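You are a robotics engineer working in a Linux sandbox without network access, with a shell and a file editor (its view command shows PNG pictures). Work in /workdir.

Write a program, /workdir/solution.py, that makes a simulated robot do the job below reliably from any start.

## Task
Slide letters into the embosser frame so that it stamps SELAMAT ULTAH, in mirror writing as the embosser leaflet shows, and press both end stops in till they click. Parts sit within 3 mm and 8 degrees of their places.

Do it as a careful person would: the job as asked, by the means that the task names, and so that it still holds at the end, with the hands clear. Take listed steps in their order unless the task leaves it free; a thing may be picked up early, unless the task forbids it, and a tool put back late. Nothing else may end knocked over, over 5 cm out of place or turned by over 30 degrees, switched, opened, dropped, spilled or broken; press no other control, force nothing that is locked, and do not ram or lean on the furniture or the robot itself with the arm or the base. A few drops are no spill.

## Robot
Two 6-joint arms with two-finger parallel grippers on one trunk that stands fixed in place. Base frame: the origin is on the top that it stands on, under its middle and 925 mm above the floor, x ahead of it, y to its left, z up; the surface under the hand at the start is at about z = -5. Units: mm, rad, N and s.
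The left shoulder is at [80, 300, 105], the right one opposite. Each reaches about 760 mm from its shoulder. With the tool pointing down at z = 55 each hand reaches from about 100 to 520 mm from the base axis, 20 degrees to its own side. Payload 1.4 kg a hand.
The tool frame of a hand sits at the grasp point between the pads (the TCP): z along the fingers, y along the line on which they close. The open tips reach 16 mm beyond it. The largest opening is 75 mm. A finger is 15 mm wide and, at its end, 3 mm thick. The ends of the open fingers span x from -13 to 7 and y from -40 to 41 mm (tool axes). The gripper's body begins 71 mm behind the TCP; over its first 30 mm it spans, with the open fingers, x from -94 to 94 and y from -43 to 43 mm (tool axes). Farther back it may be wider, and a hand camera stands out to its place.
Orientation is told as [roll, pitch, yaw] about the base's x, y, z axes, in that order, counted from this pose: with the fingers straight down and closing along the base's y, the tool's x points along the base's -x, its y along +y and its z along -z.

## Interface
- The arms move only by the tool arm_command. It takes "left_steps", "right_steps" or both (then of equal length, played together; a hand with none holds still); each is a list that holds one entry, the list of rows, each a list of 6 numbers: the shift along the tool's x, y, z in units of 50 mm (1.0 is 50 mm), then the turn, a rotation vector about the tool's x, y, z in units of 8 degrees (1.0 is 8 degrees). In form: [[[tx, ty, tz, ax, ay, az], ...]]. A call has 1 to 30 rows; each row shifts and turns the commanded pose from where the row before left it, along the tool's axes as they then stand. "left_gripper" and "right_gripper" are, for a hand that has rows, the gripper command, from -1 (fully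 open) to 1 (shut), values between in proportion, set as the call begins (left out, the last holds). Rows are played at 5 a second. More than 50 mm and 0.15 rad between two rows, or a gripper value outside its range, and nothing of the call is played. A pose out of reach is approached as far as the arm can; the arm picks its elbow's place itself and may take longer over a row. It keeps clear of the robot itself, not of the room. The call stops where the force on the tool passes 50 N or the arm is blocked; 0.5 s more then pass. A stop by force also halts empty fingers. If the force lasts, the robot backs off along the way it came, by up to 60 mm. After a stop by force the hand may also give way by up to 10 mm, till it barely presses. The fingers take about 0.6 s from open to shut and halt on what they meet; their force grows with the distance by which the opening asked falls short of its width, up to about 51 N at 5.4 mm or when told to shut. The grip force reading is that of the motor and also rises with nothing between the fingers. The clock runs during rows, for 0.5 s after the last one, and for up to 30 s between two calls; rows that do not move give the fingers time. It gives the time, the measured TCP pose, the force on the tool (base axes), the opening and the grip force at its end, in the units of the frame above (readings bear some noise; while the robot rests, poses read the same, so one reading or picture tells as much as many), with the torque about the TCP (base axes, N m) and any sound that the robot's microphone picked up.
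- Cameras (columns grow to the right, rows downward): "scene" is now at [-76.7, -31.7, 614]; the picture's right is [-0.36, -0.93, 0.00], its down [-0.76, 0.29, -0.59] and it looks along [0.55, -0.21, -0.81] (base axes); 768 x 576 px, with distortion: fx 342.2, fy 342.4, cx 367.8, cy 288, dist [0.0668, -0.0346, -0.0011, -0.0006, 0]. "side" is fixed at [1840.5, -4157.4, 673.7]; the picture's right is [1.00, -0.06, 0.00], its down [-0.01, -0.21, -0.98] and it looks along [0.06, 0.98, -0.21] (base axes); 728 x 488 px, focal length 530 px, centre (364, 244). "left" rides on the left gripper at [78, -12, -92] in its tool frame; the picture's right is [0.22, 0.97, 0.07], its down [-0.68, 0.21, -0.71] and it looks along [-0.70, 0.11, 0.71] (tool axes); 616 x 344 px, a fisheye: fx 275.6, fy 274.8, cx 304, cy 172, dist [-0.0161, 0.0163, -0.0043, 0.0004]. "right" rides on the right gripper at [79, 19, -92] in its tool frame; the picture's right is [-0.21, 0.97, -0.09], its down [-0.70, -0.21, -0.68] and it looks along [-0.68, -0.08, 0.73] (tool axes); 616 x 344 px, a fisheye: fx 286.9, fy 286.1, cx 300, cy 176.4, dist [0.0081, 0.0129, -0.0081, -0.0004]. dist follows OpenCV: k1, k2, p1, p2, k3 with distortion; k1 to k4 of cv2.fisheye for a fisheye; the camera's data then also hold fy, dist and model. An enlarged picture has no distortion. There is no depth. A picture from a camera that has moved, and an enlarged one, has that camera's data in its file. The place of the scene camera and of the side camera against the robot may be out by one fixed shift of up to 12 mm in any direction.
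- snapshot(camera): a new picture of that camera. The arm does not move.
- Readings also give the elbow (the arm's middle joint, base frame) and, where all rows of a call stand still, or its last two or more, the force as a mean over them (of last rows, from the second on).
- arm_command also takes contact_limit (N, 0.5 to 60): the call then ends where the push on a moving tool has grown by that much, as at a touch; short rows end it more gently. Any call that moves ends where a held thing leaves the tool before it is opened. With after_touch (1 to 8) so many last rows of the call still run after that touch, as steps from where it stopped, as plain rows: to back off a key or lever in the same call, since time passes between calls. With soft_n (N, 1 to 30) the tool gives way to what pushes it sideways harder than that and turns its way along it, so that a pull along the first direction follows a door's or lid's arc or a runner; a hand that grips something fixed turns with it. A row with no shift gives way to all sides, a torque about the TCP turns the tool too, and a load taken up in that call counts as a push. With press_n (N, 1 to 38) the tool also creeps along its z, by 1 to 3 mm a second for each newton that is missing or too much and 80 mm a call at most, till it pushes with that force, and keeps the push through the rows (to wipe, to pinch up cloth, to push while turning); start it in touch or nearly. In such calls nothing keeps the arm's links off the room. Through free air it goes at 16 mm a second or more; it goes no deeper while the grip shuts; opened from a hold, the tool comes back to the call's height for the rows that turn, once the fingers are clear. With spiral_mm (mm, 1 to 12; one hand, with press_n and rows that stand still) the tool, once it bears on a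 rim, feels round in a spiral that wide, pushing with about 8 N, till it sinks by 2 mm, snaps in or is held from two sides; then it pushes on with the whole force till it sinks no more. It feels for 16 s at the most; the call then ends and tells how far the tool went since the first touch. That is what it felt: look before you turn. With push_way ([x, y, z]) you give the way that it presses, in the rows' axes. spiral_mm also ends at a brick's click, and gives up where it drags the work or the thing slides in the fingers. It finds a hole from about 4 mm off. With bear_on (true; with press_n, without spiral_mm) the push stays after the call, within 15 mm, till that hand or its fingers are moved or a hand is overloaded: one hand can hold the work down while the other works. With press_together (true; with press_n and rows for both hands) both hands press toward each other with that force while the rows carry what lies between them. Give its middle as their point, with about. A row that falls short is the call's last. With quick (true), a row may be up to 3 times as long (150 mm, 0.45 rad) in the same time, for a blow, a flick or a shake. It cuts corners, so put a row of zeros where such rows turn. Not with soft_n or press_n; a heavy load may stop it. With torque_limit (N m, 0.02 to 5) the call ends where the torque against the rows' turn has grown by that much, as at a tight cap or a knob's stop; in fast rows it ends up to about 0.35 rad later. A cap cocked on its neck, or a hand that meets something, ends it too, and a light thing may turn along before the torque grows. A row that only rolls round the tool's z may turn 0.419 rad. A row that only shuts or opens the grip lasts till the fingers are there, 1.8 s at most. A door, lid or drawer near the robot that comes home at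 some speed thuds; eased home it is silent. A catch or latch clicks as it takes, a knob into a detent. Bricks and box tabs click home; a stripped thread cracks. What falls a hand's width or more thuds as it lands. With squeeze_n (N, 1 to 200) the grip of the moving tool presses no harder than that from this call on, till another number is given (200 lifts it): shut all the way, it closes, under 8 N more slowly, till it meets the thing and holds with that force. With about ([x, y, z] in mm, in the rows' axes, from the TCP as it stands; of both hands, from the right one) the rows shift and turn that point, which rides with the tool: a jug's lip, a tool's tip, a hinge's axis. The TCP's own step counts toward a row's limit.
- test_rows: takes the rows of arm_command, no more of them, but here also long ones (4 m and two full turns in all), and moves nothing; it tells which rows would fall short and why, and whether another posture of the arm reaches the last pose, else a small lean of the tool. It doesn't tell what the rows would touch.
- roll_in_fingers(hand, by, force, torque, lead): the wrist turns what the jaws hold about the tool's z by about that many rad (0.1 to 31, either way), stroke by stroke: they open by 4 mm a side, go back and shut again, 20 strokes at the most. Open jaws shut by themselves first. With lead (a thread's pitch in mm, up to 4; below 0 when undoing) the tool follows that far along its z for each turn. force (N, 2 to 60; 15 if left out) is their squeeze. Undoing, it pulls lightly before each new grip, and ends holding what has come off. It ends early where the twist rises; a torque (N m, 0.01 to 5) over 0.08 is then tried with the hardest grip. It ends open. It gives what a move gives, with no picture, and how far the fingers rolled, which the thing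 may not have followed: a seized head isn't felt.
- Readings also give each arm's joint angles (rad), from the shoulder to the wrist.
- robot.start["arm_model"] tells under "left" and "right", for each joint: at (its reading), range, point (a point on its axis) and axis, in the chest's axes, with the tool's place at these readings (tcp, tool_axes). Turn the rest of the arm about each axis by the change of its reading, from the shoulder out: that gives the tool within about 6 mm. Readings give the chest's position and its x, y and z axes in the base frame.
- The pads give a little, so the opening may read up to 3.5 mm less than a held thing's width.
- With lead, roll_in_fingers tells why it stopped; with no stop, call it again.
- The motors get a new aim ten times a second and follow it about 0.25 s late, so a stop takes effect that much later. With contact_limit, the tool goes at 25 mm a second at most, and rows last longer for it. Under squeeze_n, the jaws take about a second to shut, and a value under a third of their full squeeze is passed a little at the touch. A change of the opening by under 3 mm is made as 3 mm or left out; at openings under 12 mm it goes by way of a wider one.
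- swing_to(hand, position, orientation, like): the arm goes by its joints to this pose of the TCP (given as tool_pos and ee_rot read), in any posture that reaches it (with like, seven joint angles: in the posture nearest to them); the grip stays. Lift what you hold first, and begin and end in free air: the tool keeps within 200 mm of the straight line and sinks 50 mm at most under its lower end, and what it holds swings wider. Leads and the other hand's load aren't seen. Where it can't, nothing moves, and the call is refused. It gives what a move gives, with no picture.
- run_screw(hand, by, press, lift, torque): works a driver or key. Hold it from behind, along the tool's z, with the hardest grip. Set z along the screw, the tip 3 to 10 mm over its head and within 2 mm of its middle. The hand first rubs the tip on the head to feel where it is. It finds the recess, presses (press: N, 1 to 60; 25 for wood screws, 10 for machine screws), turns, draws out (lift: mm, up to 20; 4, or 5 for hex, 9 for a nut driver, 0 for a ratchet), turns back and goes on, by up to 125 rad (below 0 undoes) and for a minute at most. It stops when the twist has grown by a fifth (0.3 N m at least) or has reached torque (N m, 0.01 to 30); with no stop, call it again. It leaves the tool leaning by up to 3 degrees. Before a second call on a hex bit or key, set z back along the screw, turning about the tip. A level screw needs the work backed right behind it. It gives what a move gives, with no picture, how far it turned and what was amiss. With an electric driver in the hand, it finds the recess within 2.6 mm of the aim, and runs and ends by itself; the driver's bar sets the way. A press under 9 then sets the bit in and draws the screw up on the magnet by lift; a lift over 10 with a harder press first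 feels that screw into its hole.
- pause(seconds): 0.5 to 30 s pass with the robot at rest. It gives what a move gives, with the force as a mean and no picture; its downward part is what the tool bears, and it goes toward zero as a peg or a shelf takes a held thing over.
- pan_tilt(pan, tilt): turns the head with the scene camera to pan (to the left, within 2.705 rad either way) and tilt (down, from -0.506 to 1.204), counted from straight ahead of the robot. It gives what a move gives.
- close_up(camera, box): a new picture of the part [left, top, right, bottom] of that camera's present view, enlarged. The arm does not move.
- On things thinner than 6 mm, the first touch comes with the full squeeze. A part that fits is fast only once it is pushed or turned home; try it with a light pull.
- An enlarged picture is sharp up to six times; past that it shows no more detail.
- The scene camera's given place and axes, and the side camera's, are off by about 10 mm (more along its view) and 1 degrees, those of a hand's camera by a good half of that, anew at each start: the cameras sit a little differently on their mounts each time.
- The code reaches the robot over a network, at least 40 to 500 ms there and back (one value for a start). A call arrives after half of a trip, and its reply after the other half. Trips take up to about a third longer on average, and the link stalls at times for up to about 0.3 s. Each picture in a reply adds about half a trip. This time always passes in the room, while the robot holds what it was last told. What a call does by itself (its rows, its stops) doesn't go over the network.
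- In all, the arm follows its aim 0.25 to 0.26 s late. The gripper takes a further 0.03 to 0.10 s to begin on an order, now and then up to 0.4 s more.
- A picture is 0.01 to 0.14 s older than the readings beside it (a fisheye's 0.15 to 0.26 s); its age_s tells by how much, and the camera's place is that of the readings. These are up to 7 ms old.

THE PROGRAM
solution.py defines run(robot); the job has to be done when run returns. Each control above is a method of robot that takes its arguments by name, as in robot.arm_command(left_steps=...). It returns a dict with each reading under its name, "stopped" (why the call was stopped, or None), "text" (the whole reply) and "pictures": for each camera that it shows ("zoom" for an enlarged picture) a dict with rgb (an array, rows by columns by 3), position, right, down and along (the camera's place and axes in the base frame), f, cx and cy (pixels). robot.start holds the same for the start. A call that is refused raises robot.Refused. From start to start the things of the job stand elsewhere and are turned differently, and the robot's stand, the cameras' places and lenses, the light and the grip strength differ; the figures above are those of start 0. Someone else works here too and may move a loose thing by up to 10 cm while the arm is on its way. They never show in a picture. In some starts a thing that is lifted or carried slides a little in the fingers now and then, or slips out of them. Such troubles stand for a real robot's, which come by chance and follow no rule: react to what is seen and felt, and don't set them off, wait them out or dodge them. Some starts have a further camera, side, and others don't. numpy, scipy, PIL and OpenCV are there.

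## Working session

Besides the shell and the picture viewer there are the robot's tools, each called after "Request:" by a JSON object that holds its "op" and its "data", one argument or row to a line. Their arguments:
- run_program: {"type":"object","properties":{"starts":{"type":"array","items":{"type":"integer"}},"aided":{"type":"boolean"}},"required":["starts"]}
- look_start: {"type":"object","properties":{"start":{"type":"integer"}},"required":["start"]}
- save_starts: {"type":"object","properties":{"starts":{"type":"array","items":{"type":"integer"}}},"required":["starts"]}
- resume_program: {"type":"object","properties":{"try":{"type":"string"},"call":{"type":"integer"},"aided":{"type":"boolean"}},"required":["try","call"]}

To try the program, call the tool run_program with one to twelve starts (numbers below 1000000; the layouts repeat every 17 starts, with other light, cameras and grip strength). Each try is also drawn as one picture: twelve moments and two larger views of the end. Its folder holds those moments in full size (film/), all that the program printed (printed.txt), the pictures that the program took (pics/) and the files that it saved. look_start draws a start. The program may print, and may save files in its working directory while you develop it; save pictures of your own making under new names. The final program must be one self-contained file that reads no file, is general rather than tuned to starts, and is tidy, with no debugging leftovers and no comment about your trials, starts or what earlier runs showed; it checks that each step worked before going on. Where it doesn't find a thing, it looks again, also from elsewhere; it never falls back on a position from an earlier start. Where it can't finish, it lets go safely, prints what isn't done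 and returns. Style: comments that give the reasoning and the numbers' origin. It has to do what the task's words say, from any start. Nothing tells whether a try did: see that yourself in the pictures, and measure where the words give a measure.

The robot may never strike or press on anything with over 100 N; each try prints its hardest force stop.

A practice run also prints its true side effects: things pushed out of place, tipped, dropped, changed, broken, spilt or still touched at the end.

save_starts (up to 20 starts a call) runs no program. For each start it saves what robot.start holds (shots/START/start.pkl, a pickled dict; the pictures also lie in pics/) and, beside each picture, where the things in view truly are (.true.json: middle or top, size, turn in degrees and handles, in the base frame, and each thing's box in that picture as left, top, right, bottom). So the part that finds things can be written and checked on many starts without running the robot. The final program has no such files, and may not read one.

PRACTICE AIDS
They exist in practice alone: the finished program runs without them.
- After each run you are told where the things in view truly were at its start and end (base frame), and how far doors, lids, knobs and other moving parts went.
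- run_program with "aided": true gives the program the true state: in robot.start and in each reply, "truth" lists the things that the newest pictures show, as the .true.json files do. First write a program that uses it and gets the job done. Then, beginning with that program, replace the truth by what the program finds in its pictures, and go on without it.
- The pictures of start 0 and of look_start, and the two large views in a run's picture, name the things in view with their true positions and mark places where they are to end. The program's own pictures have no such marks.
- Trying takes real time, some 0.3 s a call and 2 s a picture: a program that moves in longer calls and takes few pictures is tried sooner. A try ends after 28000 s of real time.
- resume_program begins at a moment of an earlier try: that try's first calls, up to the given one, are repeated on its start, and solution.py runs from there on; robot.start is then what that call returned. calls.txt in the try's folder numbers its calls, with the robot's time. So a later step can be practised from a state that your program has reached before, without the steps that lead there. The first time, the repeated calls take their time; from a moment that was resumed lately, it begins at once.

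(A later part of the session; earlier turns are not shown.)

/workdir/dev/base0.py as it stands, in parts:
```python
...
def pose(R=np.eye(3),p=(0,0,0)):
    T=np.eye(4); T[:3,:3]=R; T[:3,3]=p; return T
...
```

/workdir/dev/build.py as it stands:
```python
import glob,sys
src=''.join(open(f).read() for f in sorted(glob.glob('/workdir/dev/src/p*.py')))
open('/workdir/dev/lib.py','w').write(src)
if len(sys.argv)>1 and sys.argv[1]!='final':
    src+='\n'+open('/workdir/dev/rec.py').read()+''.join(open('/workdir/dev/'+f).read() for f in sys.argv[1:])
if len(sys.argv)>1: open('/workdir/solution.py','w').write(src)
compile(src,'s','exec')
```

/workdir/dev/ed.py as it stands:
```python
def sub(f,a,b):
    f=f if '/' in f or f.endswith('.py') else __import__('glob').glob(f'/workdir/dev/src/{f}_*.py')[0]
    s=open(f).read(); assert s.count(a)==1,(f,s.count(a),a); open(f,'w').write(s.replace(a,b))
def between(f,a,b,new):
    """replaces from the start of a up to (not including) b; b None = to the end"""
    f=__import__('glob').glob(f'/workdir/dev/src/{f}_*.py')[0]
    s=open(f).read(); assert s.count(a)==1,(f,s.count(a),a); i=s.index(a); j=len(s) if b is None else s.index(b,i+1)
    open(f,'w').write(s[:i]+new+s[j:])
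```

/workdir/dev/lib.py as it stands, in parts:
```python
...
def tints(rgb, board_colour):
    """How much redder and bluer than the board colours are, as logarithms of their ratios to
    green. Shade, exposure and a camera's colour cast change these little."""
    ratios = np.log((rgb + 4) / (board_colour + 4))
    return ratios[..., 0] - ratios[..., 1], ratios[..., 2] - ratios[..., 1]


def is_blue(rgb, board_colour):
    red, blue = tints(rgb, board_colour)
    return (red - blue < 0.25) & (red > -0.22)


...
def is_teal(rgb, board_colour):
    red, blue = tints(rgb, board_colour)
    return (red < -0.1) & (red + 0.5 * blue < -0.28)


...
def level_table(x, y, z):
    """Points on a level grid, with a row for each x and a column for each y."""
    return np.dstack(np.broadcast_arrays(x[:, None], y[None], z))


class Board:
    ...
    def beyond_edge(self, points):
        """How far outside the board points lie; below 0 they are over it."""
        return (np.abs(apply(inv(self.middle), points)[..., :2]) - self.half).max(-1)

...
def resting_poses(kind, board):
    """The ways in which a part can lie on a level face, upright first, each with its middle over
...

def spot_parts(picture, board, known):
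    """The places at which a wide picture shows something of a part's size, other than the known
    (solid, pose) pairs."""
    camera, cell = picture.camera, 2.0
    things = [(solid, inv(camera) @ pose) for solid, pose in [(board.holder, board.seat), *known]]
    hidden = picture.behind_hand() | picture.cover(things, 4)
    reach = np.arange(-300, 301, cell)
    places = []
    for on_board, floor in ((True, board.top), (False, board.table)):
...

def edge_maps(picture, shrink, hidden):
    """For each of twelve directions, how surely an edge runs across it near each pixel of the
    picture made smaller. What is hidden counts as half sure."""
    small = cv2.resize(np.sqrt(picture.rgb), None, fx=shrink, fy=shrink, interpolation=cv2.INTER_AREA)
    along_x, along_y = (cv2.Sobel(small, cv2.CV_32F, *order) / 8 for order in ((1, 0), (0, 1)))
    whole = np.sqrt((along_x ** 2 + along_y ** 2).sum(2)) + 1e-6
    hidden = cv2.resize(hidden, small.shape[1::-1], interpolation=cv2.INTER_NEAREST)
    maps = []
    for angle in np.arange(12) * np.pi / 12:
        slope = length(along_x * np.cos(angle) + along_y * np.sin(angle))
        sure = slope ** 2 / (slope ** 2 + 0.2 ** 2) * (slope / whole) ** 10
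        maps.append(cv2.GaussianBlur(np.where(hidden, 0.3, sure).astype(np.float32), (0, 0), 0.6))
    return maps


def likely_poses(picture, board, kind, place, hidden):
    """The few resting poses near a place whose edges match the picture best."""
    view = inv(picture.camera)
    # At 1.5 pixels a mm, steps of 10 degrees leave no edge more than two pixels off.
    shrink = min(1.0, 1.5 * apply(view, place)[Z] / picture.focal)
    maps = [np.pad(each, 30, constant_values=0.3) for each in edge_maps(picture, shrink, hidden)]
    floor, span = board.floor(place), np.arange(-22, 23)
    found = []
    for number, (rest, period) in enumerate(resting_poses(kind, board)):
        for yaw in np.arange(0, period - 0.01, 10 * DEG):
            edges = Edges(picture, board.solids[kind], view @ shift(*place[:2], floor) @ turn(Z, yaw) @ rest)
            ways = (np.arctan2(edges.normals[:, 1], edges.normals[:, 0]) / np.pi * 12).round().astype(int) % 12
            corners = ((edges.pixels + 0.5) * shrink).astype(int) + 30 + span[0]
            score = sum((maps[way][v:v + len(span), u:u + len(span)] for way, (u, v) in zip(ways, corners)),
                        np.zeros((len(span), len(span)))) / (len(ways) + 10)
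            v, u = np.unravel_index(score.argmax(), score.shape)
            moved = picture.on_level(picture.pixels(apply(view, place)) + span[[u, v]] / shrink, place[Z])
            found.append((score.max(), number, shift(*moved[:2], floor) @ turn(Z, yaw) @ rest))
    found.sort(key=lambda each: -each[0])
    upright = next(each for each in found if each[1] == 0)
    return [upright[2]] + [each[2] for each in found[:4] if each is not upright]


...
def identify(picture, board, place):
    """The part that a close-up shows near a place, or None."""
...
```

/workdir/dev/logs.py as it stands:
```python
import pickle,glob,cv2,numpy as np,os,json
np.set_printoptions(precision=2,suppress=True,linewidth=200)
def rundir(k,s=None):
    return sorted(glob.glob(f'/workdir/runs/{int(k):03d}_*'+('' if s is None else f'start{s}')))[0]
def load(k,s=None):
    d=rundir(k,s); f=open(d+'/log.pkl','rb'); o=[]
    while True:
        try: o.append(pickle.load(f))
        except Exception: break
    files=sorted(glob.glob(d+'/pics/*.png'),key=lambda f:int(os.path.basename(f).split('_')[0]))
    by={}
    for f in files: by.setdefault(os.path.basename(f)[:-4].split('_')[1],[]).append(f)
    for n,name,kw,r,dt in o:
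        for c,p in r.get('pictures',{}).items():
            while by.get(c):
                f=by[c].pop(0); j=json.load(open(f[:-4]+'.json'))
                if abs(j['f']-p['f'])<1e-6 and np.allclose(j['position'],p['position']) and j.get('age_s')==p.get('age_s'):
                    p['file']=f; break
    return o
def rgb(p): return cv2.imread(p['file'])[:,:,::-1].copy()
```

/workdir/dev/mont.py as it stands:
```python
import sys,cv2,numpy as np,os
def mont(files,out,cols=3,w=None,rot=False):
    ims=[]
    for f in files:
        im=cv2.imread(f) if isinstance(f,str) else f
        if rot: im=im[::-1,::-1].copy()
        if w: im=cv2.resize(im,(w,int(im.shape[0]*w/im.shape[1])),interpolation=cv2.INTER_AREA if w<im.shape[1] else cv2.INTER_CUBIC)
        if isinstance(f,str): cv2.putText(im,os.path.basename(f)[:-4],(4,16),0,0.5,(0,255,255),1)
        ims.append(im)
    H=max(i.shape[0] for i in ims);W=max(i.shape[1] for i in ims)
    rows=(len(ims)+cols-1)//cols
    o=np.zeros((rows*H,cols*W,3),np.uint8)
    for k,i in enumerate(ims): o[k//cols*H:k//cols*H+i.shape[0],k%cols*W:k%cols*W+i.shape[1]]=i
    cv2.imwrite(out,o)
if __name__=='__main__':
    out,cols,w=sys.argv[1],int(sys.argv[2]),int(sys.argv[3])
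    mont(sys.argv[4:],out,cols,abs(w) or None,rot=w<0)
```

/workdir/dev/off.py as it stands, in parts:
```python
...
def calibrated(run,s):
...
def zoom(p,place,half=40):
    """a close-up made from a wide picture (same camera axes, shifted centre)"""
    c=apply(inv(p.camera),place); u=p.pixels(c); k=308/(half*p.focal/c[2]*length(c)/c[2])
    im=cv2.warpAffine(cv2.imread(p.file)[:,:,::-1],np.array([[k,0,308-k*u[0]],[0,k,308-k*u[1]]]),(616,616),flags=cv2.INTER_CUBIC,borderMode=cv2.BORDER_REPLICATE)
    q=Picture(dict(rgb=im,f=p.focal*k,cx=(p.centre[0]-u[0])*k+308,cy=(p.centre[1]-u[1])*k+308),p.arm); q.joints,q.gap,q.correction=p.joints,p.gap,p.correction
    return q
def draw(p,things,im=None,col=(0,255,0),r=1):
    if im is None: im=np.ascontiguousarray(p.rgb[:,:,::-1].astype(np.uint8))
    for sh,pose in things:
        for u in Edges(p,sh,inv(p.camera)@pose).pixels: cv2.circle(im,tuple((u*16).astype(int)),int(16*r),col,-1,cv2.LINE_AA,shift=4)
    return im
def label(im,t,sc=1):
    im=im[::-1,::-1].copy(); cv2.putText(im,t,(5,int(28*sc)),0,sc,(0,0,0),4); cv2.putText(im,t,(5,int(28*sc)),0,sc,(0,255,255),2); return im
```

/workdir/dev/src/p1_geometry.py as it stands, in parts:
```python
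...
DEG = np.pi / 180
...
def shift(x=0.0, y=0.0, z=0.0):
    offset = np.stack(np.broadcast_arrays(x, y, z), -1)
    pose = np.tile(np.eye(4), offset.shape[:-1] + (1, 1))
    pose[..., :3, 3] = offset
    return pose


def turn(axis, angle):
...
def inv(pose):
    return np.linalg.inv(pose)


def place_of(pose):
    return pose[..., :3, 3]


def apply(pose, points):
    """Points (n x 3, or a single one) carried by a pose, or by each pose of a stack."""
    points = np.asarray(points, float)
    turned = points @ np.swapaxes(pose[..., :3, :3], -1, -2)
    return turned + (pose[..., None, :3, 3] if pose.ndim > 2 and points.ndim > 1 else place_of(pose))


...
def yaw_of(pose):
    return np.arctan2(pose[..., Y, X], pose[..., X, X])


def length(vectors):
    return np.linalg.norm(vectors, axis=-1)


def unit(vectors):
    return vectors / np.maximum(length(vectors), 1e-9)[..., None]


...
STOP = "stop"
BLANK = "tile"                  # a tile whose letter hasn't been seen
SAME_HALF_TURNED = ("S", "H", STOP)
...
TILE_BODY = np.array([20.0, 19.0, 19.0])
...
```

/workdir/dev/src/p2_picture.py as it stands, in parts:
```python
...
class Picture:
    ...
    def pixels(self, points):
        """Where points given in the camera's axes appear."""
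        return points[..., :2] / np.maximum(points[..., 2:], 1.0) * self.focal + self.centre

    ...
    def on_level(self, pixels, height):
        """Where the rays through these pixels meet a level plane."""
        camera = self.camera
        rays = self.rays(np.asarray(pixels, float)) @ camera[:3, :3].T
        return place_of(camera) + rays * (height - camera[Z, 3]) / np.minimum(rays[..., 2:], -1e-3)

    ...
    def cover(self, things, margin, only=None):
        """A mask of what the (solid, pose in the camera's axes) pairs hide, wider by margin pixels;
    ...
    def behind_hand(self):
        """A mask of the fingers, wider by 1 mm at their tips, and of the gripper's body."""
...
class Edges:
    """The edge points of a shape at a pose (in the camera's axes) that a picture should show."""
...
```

View /workdir/view/a.png

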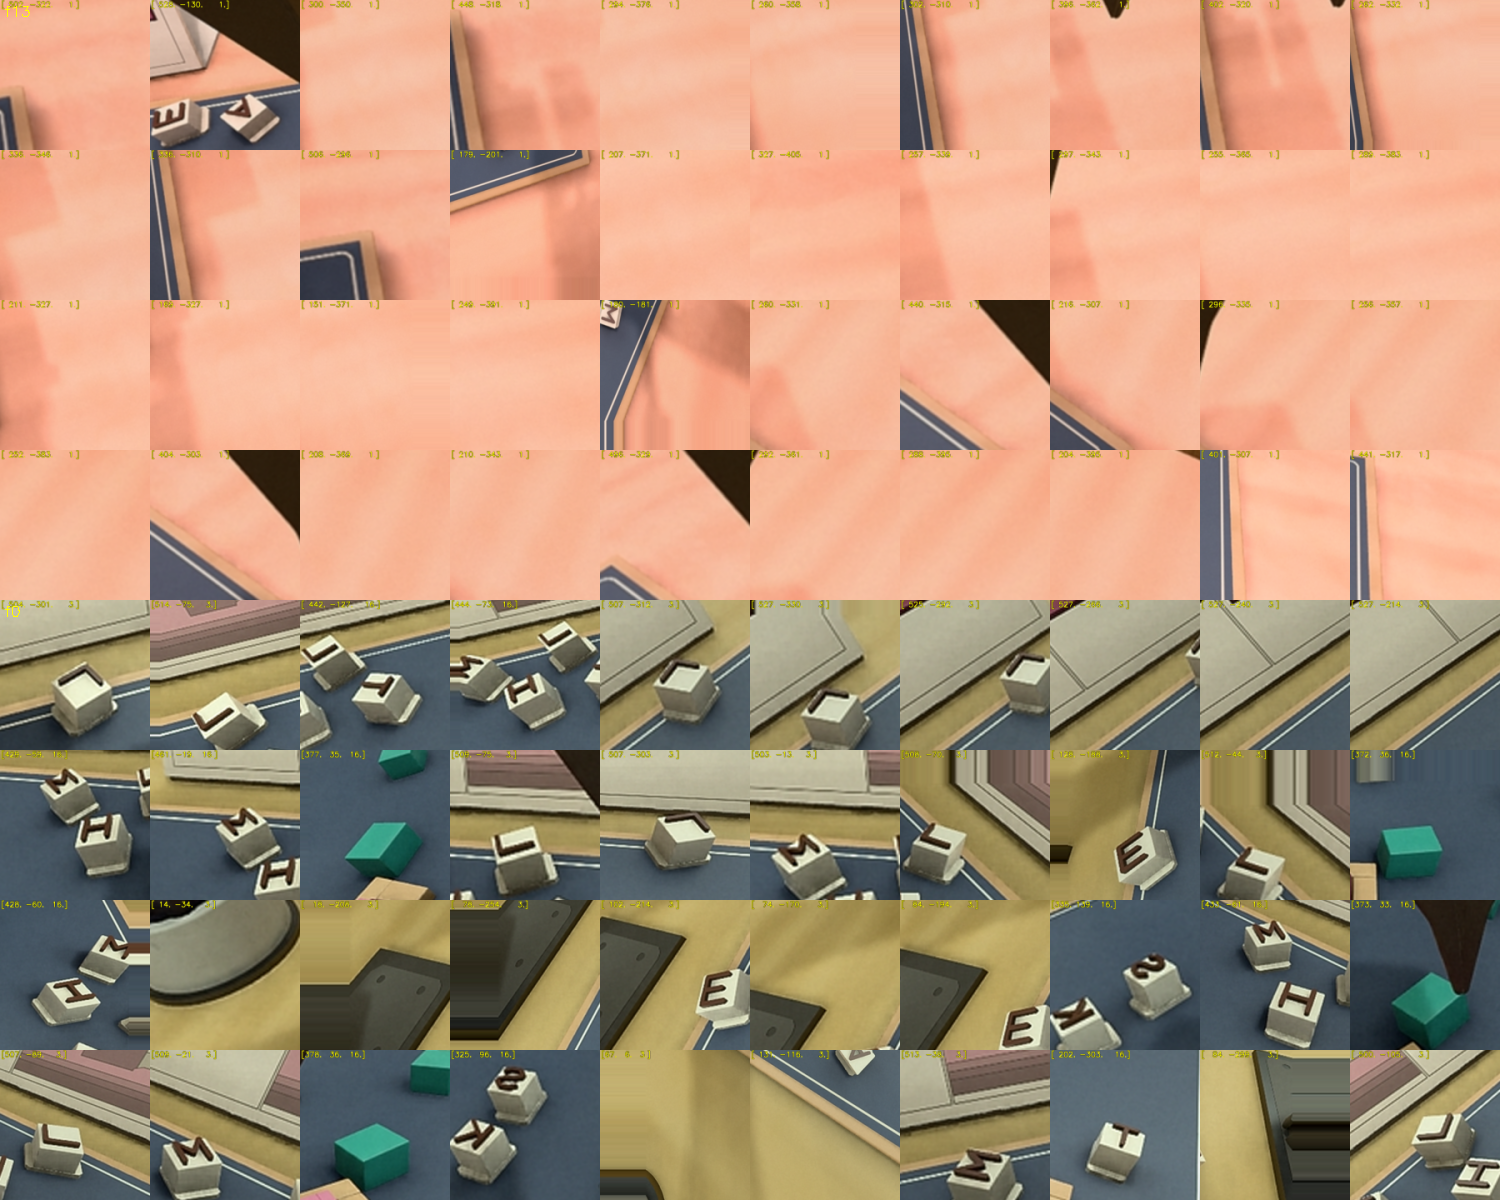

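```bash
cd /workdir/dev; python3 - <<'EOF'
from ed import *
between('p5','def spot_parts','def edge_maps','''def spot_parts(picture, board, known, on_table):
    """The places at which a wide picture shows something of a part's size, other than the known
    parts: on the board, and if asked on the table round it."""
    camera, cell, board_colour = picture.camera, 2.0, picture.arm.board_colour
    things = [(board.holder, board.seat)] + [(part.solid, part.pose) for part in known]
    hidden = picture.behind_hand() | picture.cover([(solid, inv(camera) @ pose) for solid, pose in things], 4)
    reach = np.arange(-300, 301, cell)
    points = level_table(camera[X, 3] + reach, camera[Y, 3] + reach, board.top + TILE_BODY[Z] * board.scale[Z] / 2)
    colours, shown = picture.colours(points, hidden)
    rays = points - place_of(camera)
    beyond = board.beyond_edge(points + rays * (board.top - points[..., 2:]) / rays[..., 2:])
    # The blue field ends 8 mm inside the board's edge.
    odd = ~is_blue(colours, board_colour) & (beyond < -11)
    # Against rim and table a part is a small patch with sharp edges, less warm in colour than they are.
    red, blue = tints(colours, board_colour)
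    warmth = cv2.blur((2 * red - blue).astype(np.float32), (2, 2))
    disc = cv2.getStructuringElement(cv2.MORPH_ELLIPSE, (23, 23))
    sharp = cv2.dilate(cv2.morphologyEx(warmth, cv2.MORPH_GRADIENT, np.ones((3, 3))), np.ones((9, 9))) > 0.2
    patch = (cv2.morphologyEx(warmth, cv2.MORPH_BLACKHAT, disc) > 0.13) & sharp | is_teal(colours, board_colour)
    odd |= (patch & (beyond >= -11) & (beyond < (130 if on_table else 25)) & ~is_blue(colours, board_colour)
            & (colours[..., 1] > 0.8 * board_colour[1]) & (apply(inv(board.leaflet), points)[..., Y] < -15))
    odd = cv2.morphologyEx((odd & shown).astype(np.float32), cv2.MORPH_OPEN, np.ones((3, 3)))
    # Flatter than 30 degrees, a view tells too little of where a thing is.
    density = cv2.GaussianBlur(odd, (0, 0), 8 / cell) * (unit(rays)[..., Z] < -0.5)
    places = []
    while density.max() > 0.45:
        places.append(points[np.unravel_index(density.argmax(), density.shape)])
        density[length(points - places[-1]) < 26] = 0
    return places


''')
sub('p5','''    floor, span = board.floor(place), np.arange(-22, 23)
    found = []
    for number, (rest, period) in enumerate(resting_poses(kind, board)):
        for yaw in np.arange(0, period - 0.01, 10 * DEG):
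            edges = Edges(picture, board.solids[kind], view @ shift(*place[:2], floor) @ turn(Z, yaw) @ rest)
''','''    half, span = TILE_BODY[Z] * board.scale[Z] / 2, np.arange(-22, 23)
    found = []
    for number, (rest, period) in enumerate(resting_poses(kind, board)):
        for yaw in np.arange(0, period - 0.01, 10 * DEG):
            edges = Edges(picture, board.solids[kind], view @ shift(*place) @ shift(z=-half) @ turn(Z, yaw) @ rest)
''')
sub('p5','''            moved = picture.on_level(picture.pixels(apply(view, place)) + span[[u, v]] / shrink, place[Z])
            found.append((score.max(), number, shift(*moved[:2], floor) @ turn(Z, yaw) @ rest))
''','''            middle = picture.pixels(apply(view, place)) + span[[u, v]] / shrink
            floor = board.floor(picture.on_level(middle, board.top + half))
            x, y, _ = picture.on_level(middle, floor + half)
            found.append((score.max(), number, shift(x, y, floor) @ turn(Z, yaw) @ rest))
''')
EOF
python3 build.py
cat > t_spot.py <<'EOF'
import sys,time
from off import *
from mont import mont
bad=[]
for s in map(int,sys.argv[1:]):
    arms,pics,truth,B=calibrated(6,s)
    T=[t for t in truth if 'tile' in t['name'] or 'end stop' in t['name']]; A=np.array([t['at'] for t in T])
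    hit=np.zeros(len(T));can=hit.copy();ok=hit.copy();false=0;err=[];n=0;t0=time.time();wrong=0
    for p in pics[::2]:
        P=spot_parts(p,B,[],True); eye=place_of(p.camera)
        vis=p.colours(A[None],cv2.dilate(np.pad(p.behind_hand()[1:-1,1:-1],1,constant_values=1),np.ones((41,41))))[1][0]&(unit(A-eye)[:,2]<-.55)
        can+=vis; done=set()
        for q in P:
            D=length(np.cross(A-eye,unit(q-eye))); i=D.argmin()
            if D[i]<25 and i in done: continue
            z=zoom(p,q); r=identify(z,B,q); n+=1
            if D[i]>=25:
                false+=1
                if r: wrong+=1; bad.append(label(draw(z,[(r.solid,r.pose)],r=2),f'{s} false {r.kind}',2))
                continue
            done.add(i); t=T[i]; k=STOP if 'stop' in t['name'] else t['name'][7].upper() if t['tilt']<10 else BLANK
            hit[i]+=vis[i]
            if r:
                per=np.pi if k in SAME_HALF_TURNED else 2*np.pi; dy=((yaw_of(r.pose)-t['yw']+per/2)%per-per/2)/DEG*(t['tilt']<10)
                good=r.kind==k and abs(dy)<8 and length(r.middle-A[i])<8 and abs(np.arccos(r.pose[2,2].clip(-1,1))/DEG-t['tilt'])<6
                if good: ok[i]+=vis[i]; err.append([*(r.middle-A[i])[:2],dy])
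                else: wrong+=1; bad.append(label(draw(z,[(r.solid,r.pose)],r=2),f'{s} {k}>{r.kind} {dy:.0f} {length(r.middle-A[i]):.0f}',2))
            elif vis[i]: bad.append(label(draw(z,[]),f'{s} {k} none',2))
    print(s,' '.join(f'{int(o)}/{int(h)}/{int(c)}' for o,h,c in zip(ok,hit,can)),'false',false,'wrong',wrong,'err',np.std(err,0),round((time.time()-t0)/n,2))
if bad: mont(bad[:60],'../view/a.png',10,190)
EOF
python3 t_spot.py 0 2 3 10 13 21
```

```text
0 7/7/7 5/5/5 2/2/2 5/5/5 3/3/3 4/4/4 4/4/4 4/4/4 1/1/1 5/5/5 7/7/7 3/3/3 4/5/5 4/5/5 2/2/2 7/7/7 false 26 wrong 0 err [1.09 0.76 0.5 ] 0.21
2 4/4/4 4/4/4 4/4/4 2/2/2 3/3/3 0/0/0 2/2/2 0/0/0 3/3/3 5/5/5 3/3/3 5/5/5 4/4/4 4/4/4 4/4/4 5/5/5 false 7 wrong 1 err [1.1  0.89 0.42] 0.2
3 2/2/2 3/3/4 5/5/5 5/5/5 2/3/3 5/5/5 2/2/2 0/0/0 5/5/5 1/3/3 5/5/5 2/2/2 5/5/5 2/4/4 2/2/2 8/8/8 false 28 wrong 0 err [1.24 1.24 0.86] 0.22
10 4/4/4 4/4/4 4/4/4 0/0/0 3/3/3 2/2/2 4/4/4 3/3/3 3/3/3 5/5/5 3/3/3 5/5/5 1/2/2 0/0/1 3/3/3 8/8/8 false 8 wrong 1 err [1.18 0.99 0.73] 0.21
13 3/3/3 5/5/5 1/1/1 5/5/5 5/5/5 4/4/4 0/0/0 4/4/4 5/5/5 2/2/2 3/3/3 0/0/0 5/6/6 0/0/0 3/3/3 5/5/5 false 12 wrong 2 err [1.27 1.09 0.62] 0.2
21 5/5/5 1/1/1 2/2/2 3/3/3 0/1/1 1/1/1 4/4/4 3/3/3 5/5/5 5/5/5 4/4/4 3/3/3 6/6/6 3/3/3 0/0/0 6/6/6 false 49 wrong 9 err [0.61 0.56 0.43] 0.2
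```

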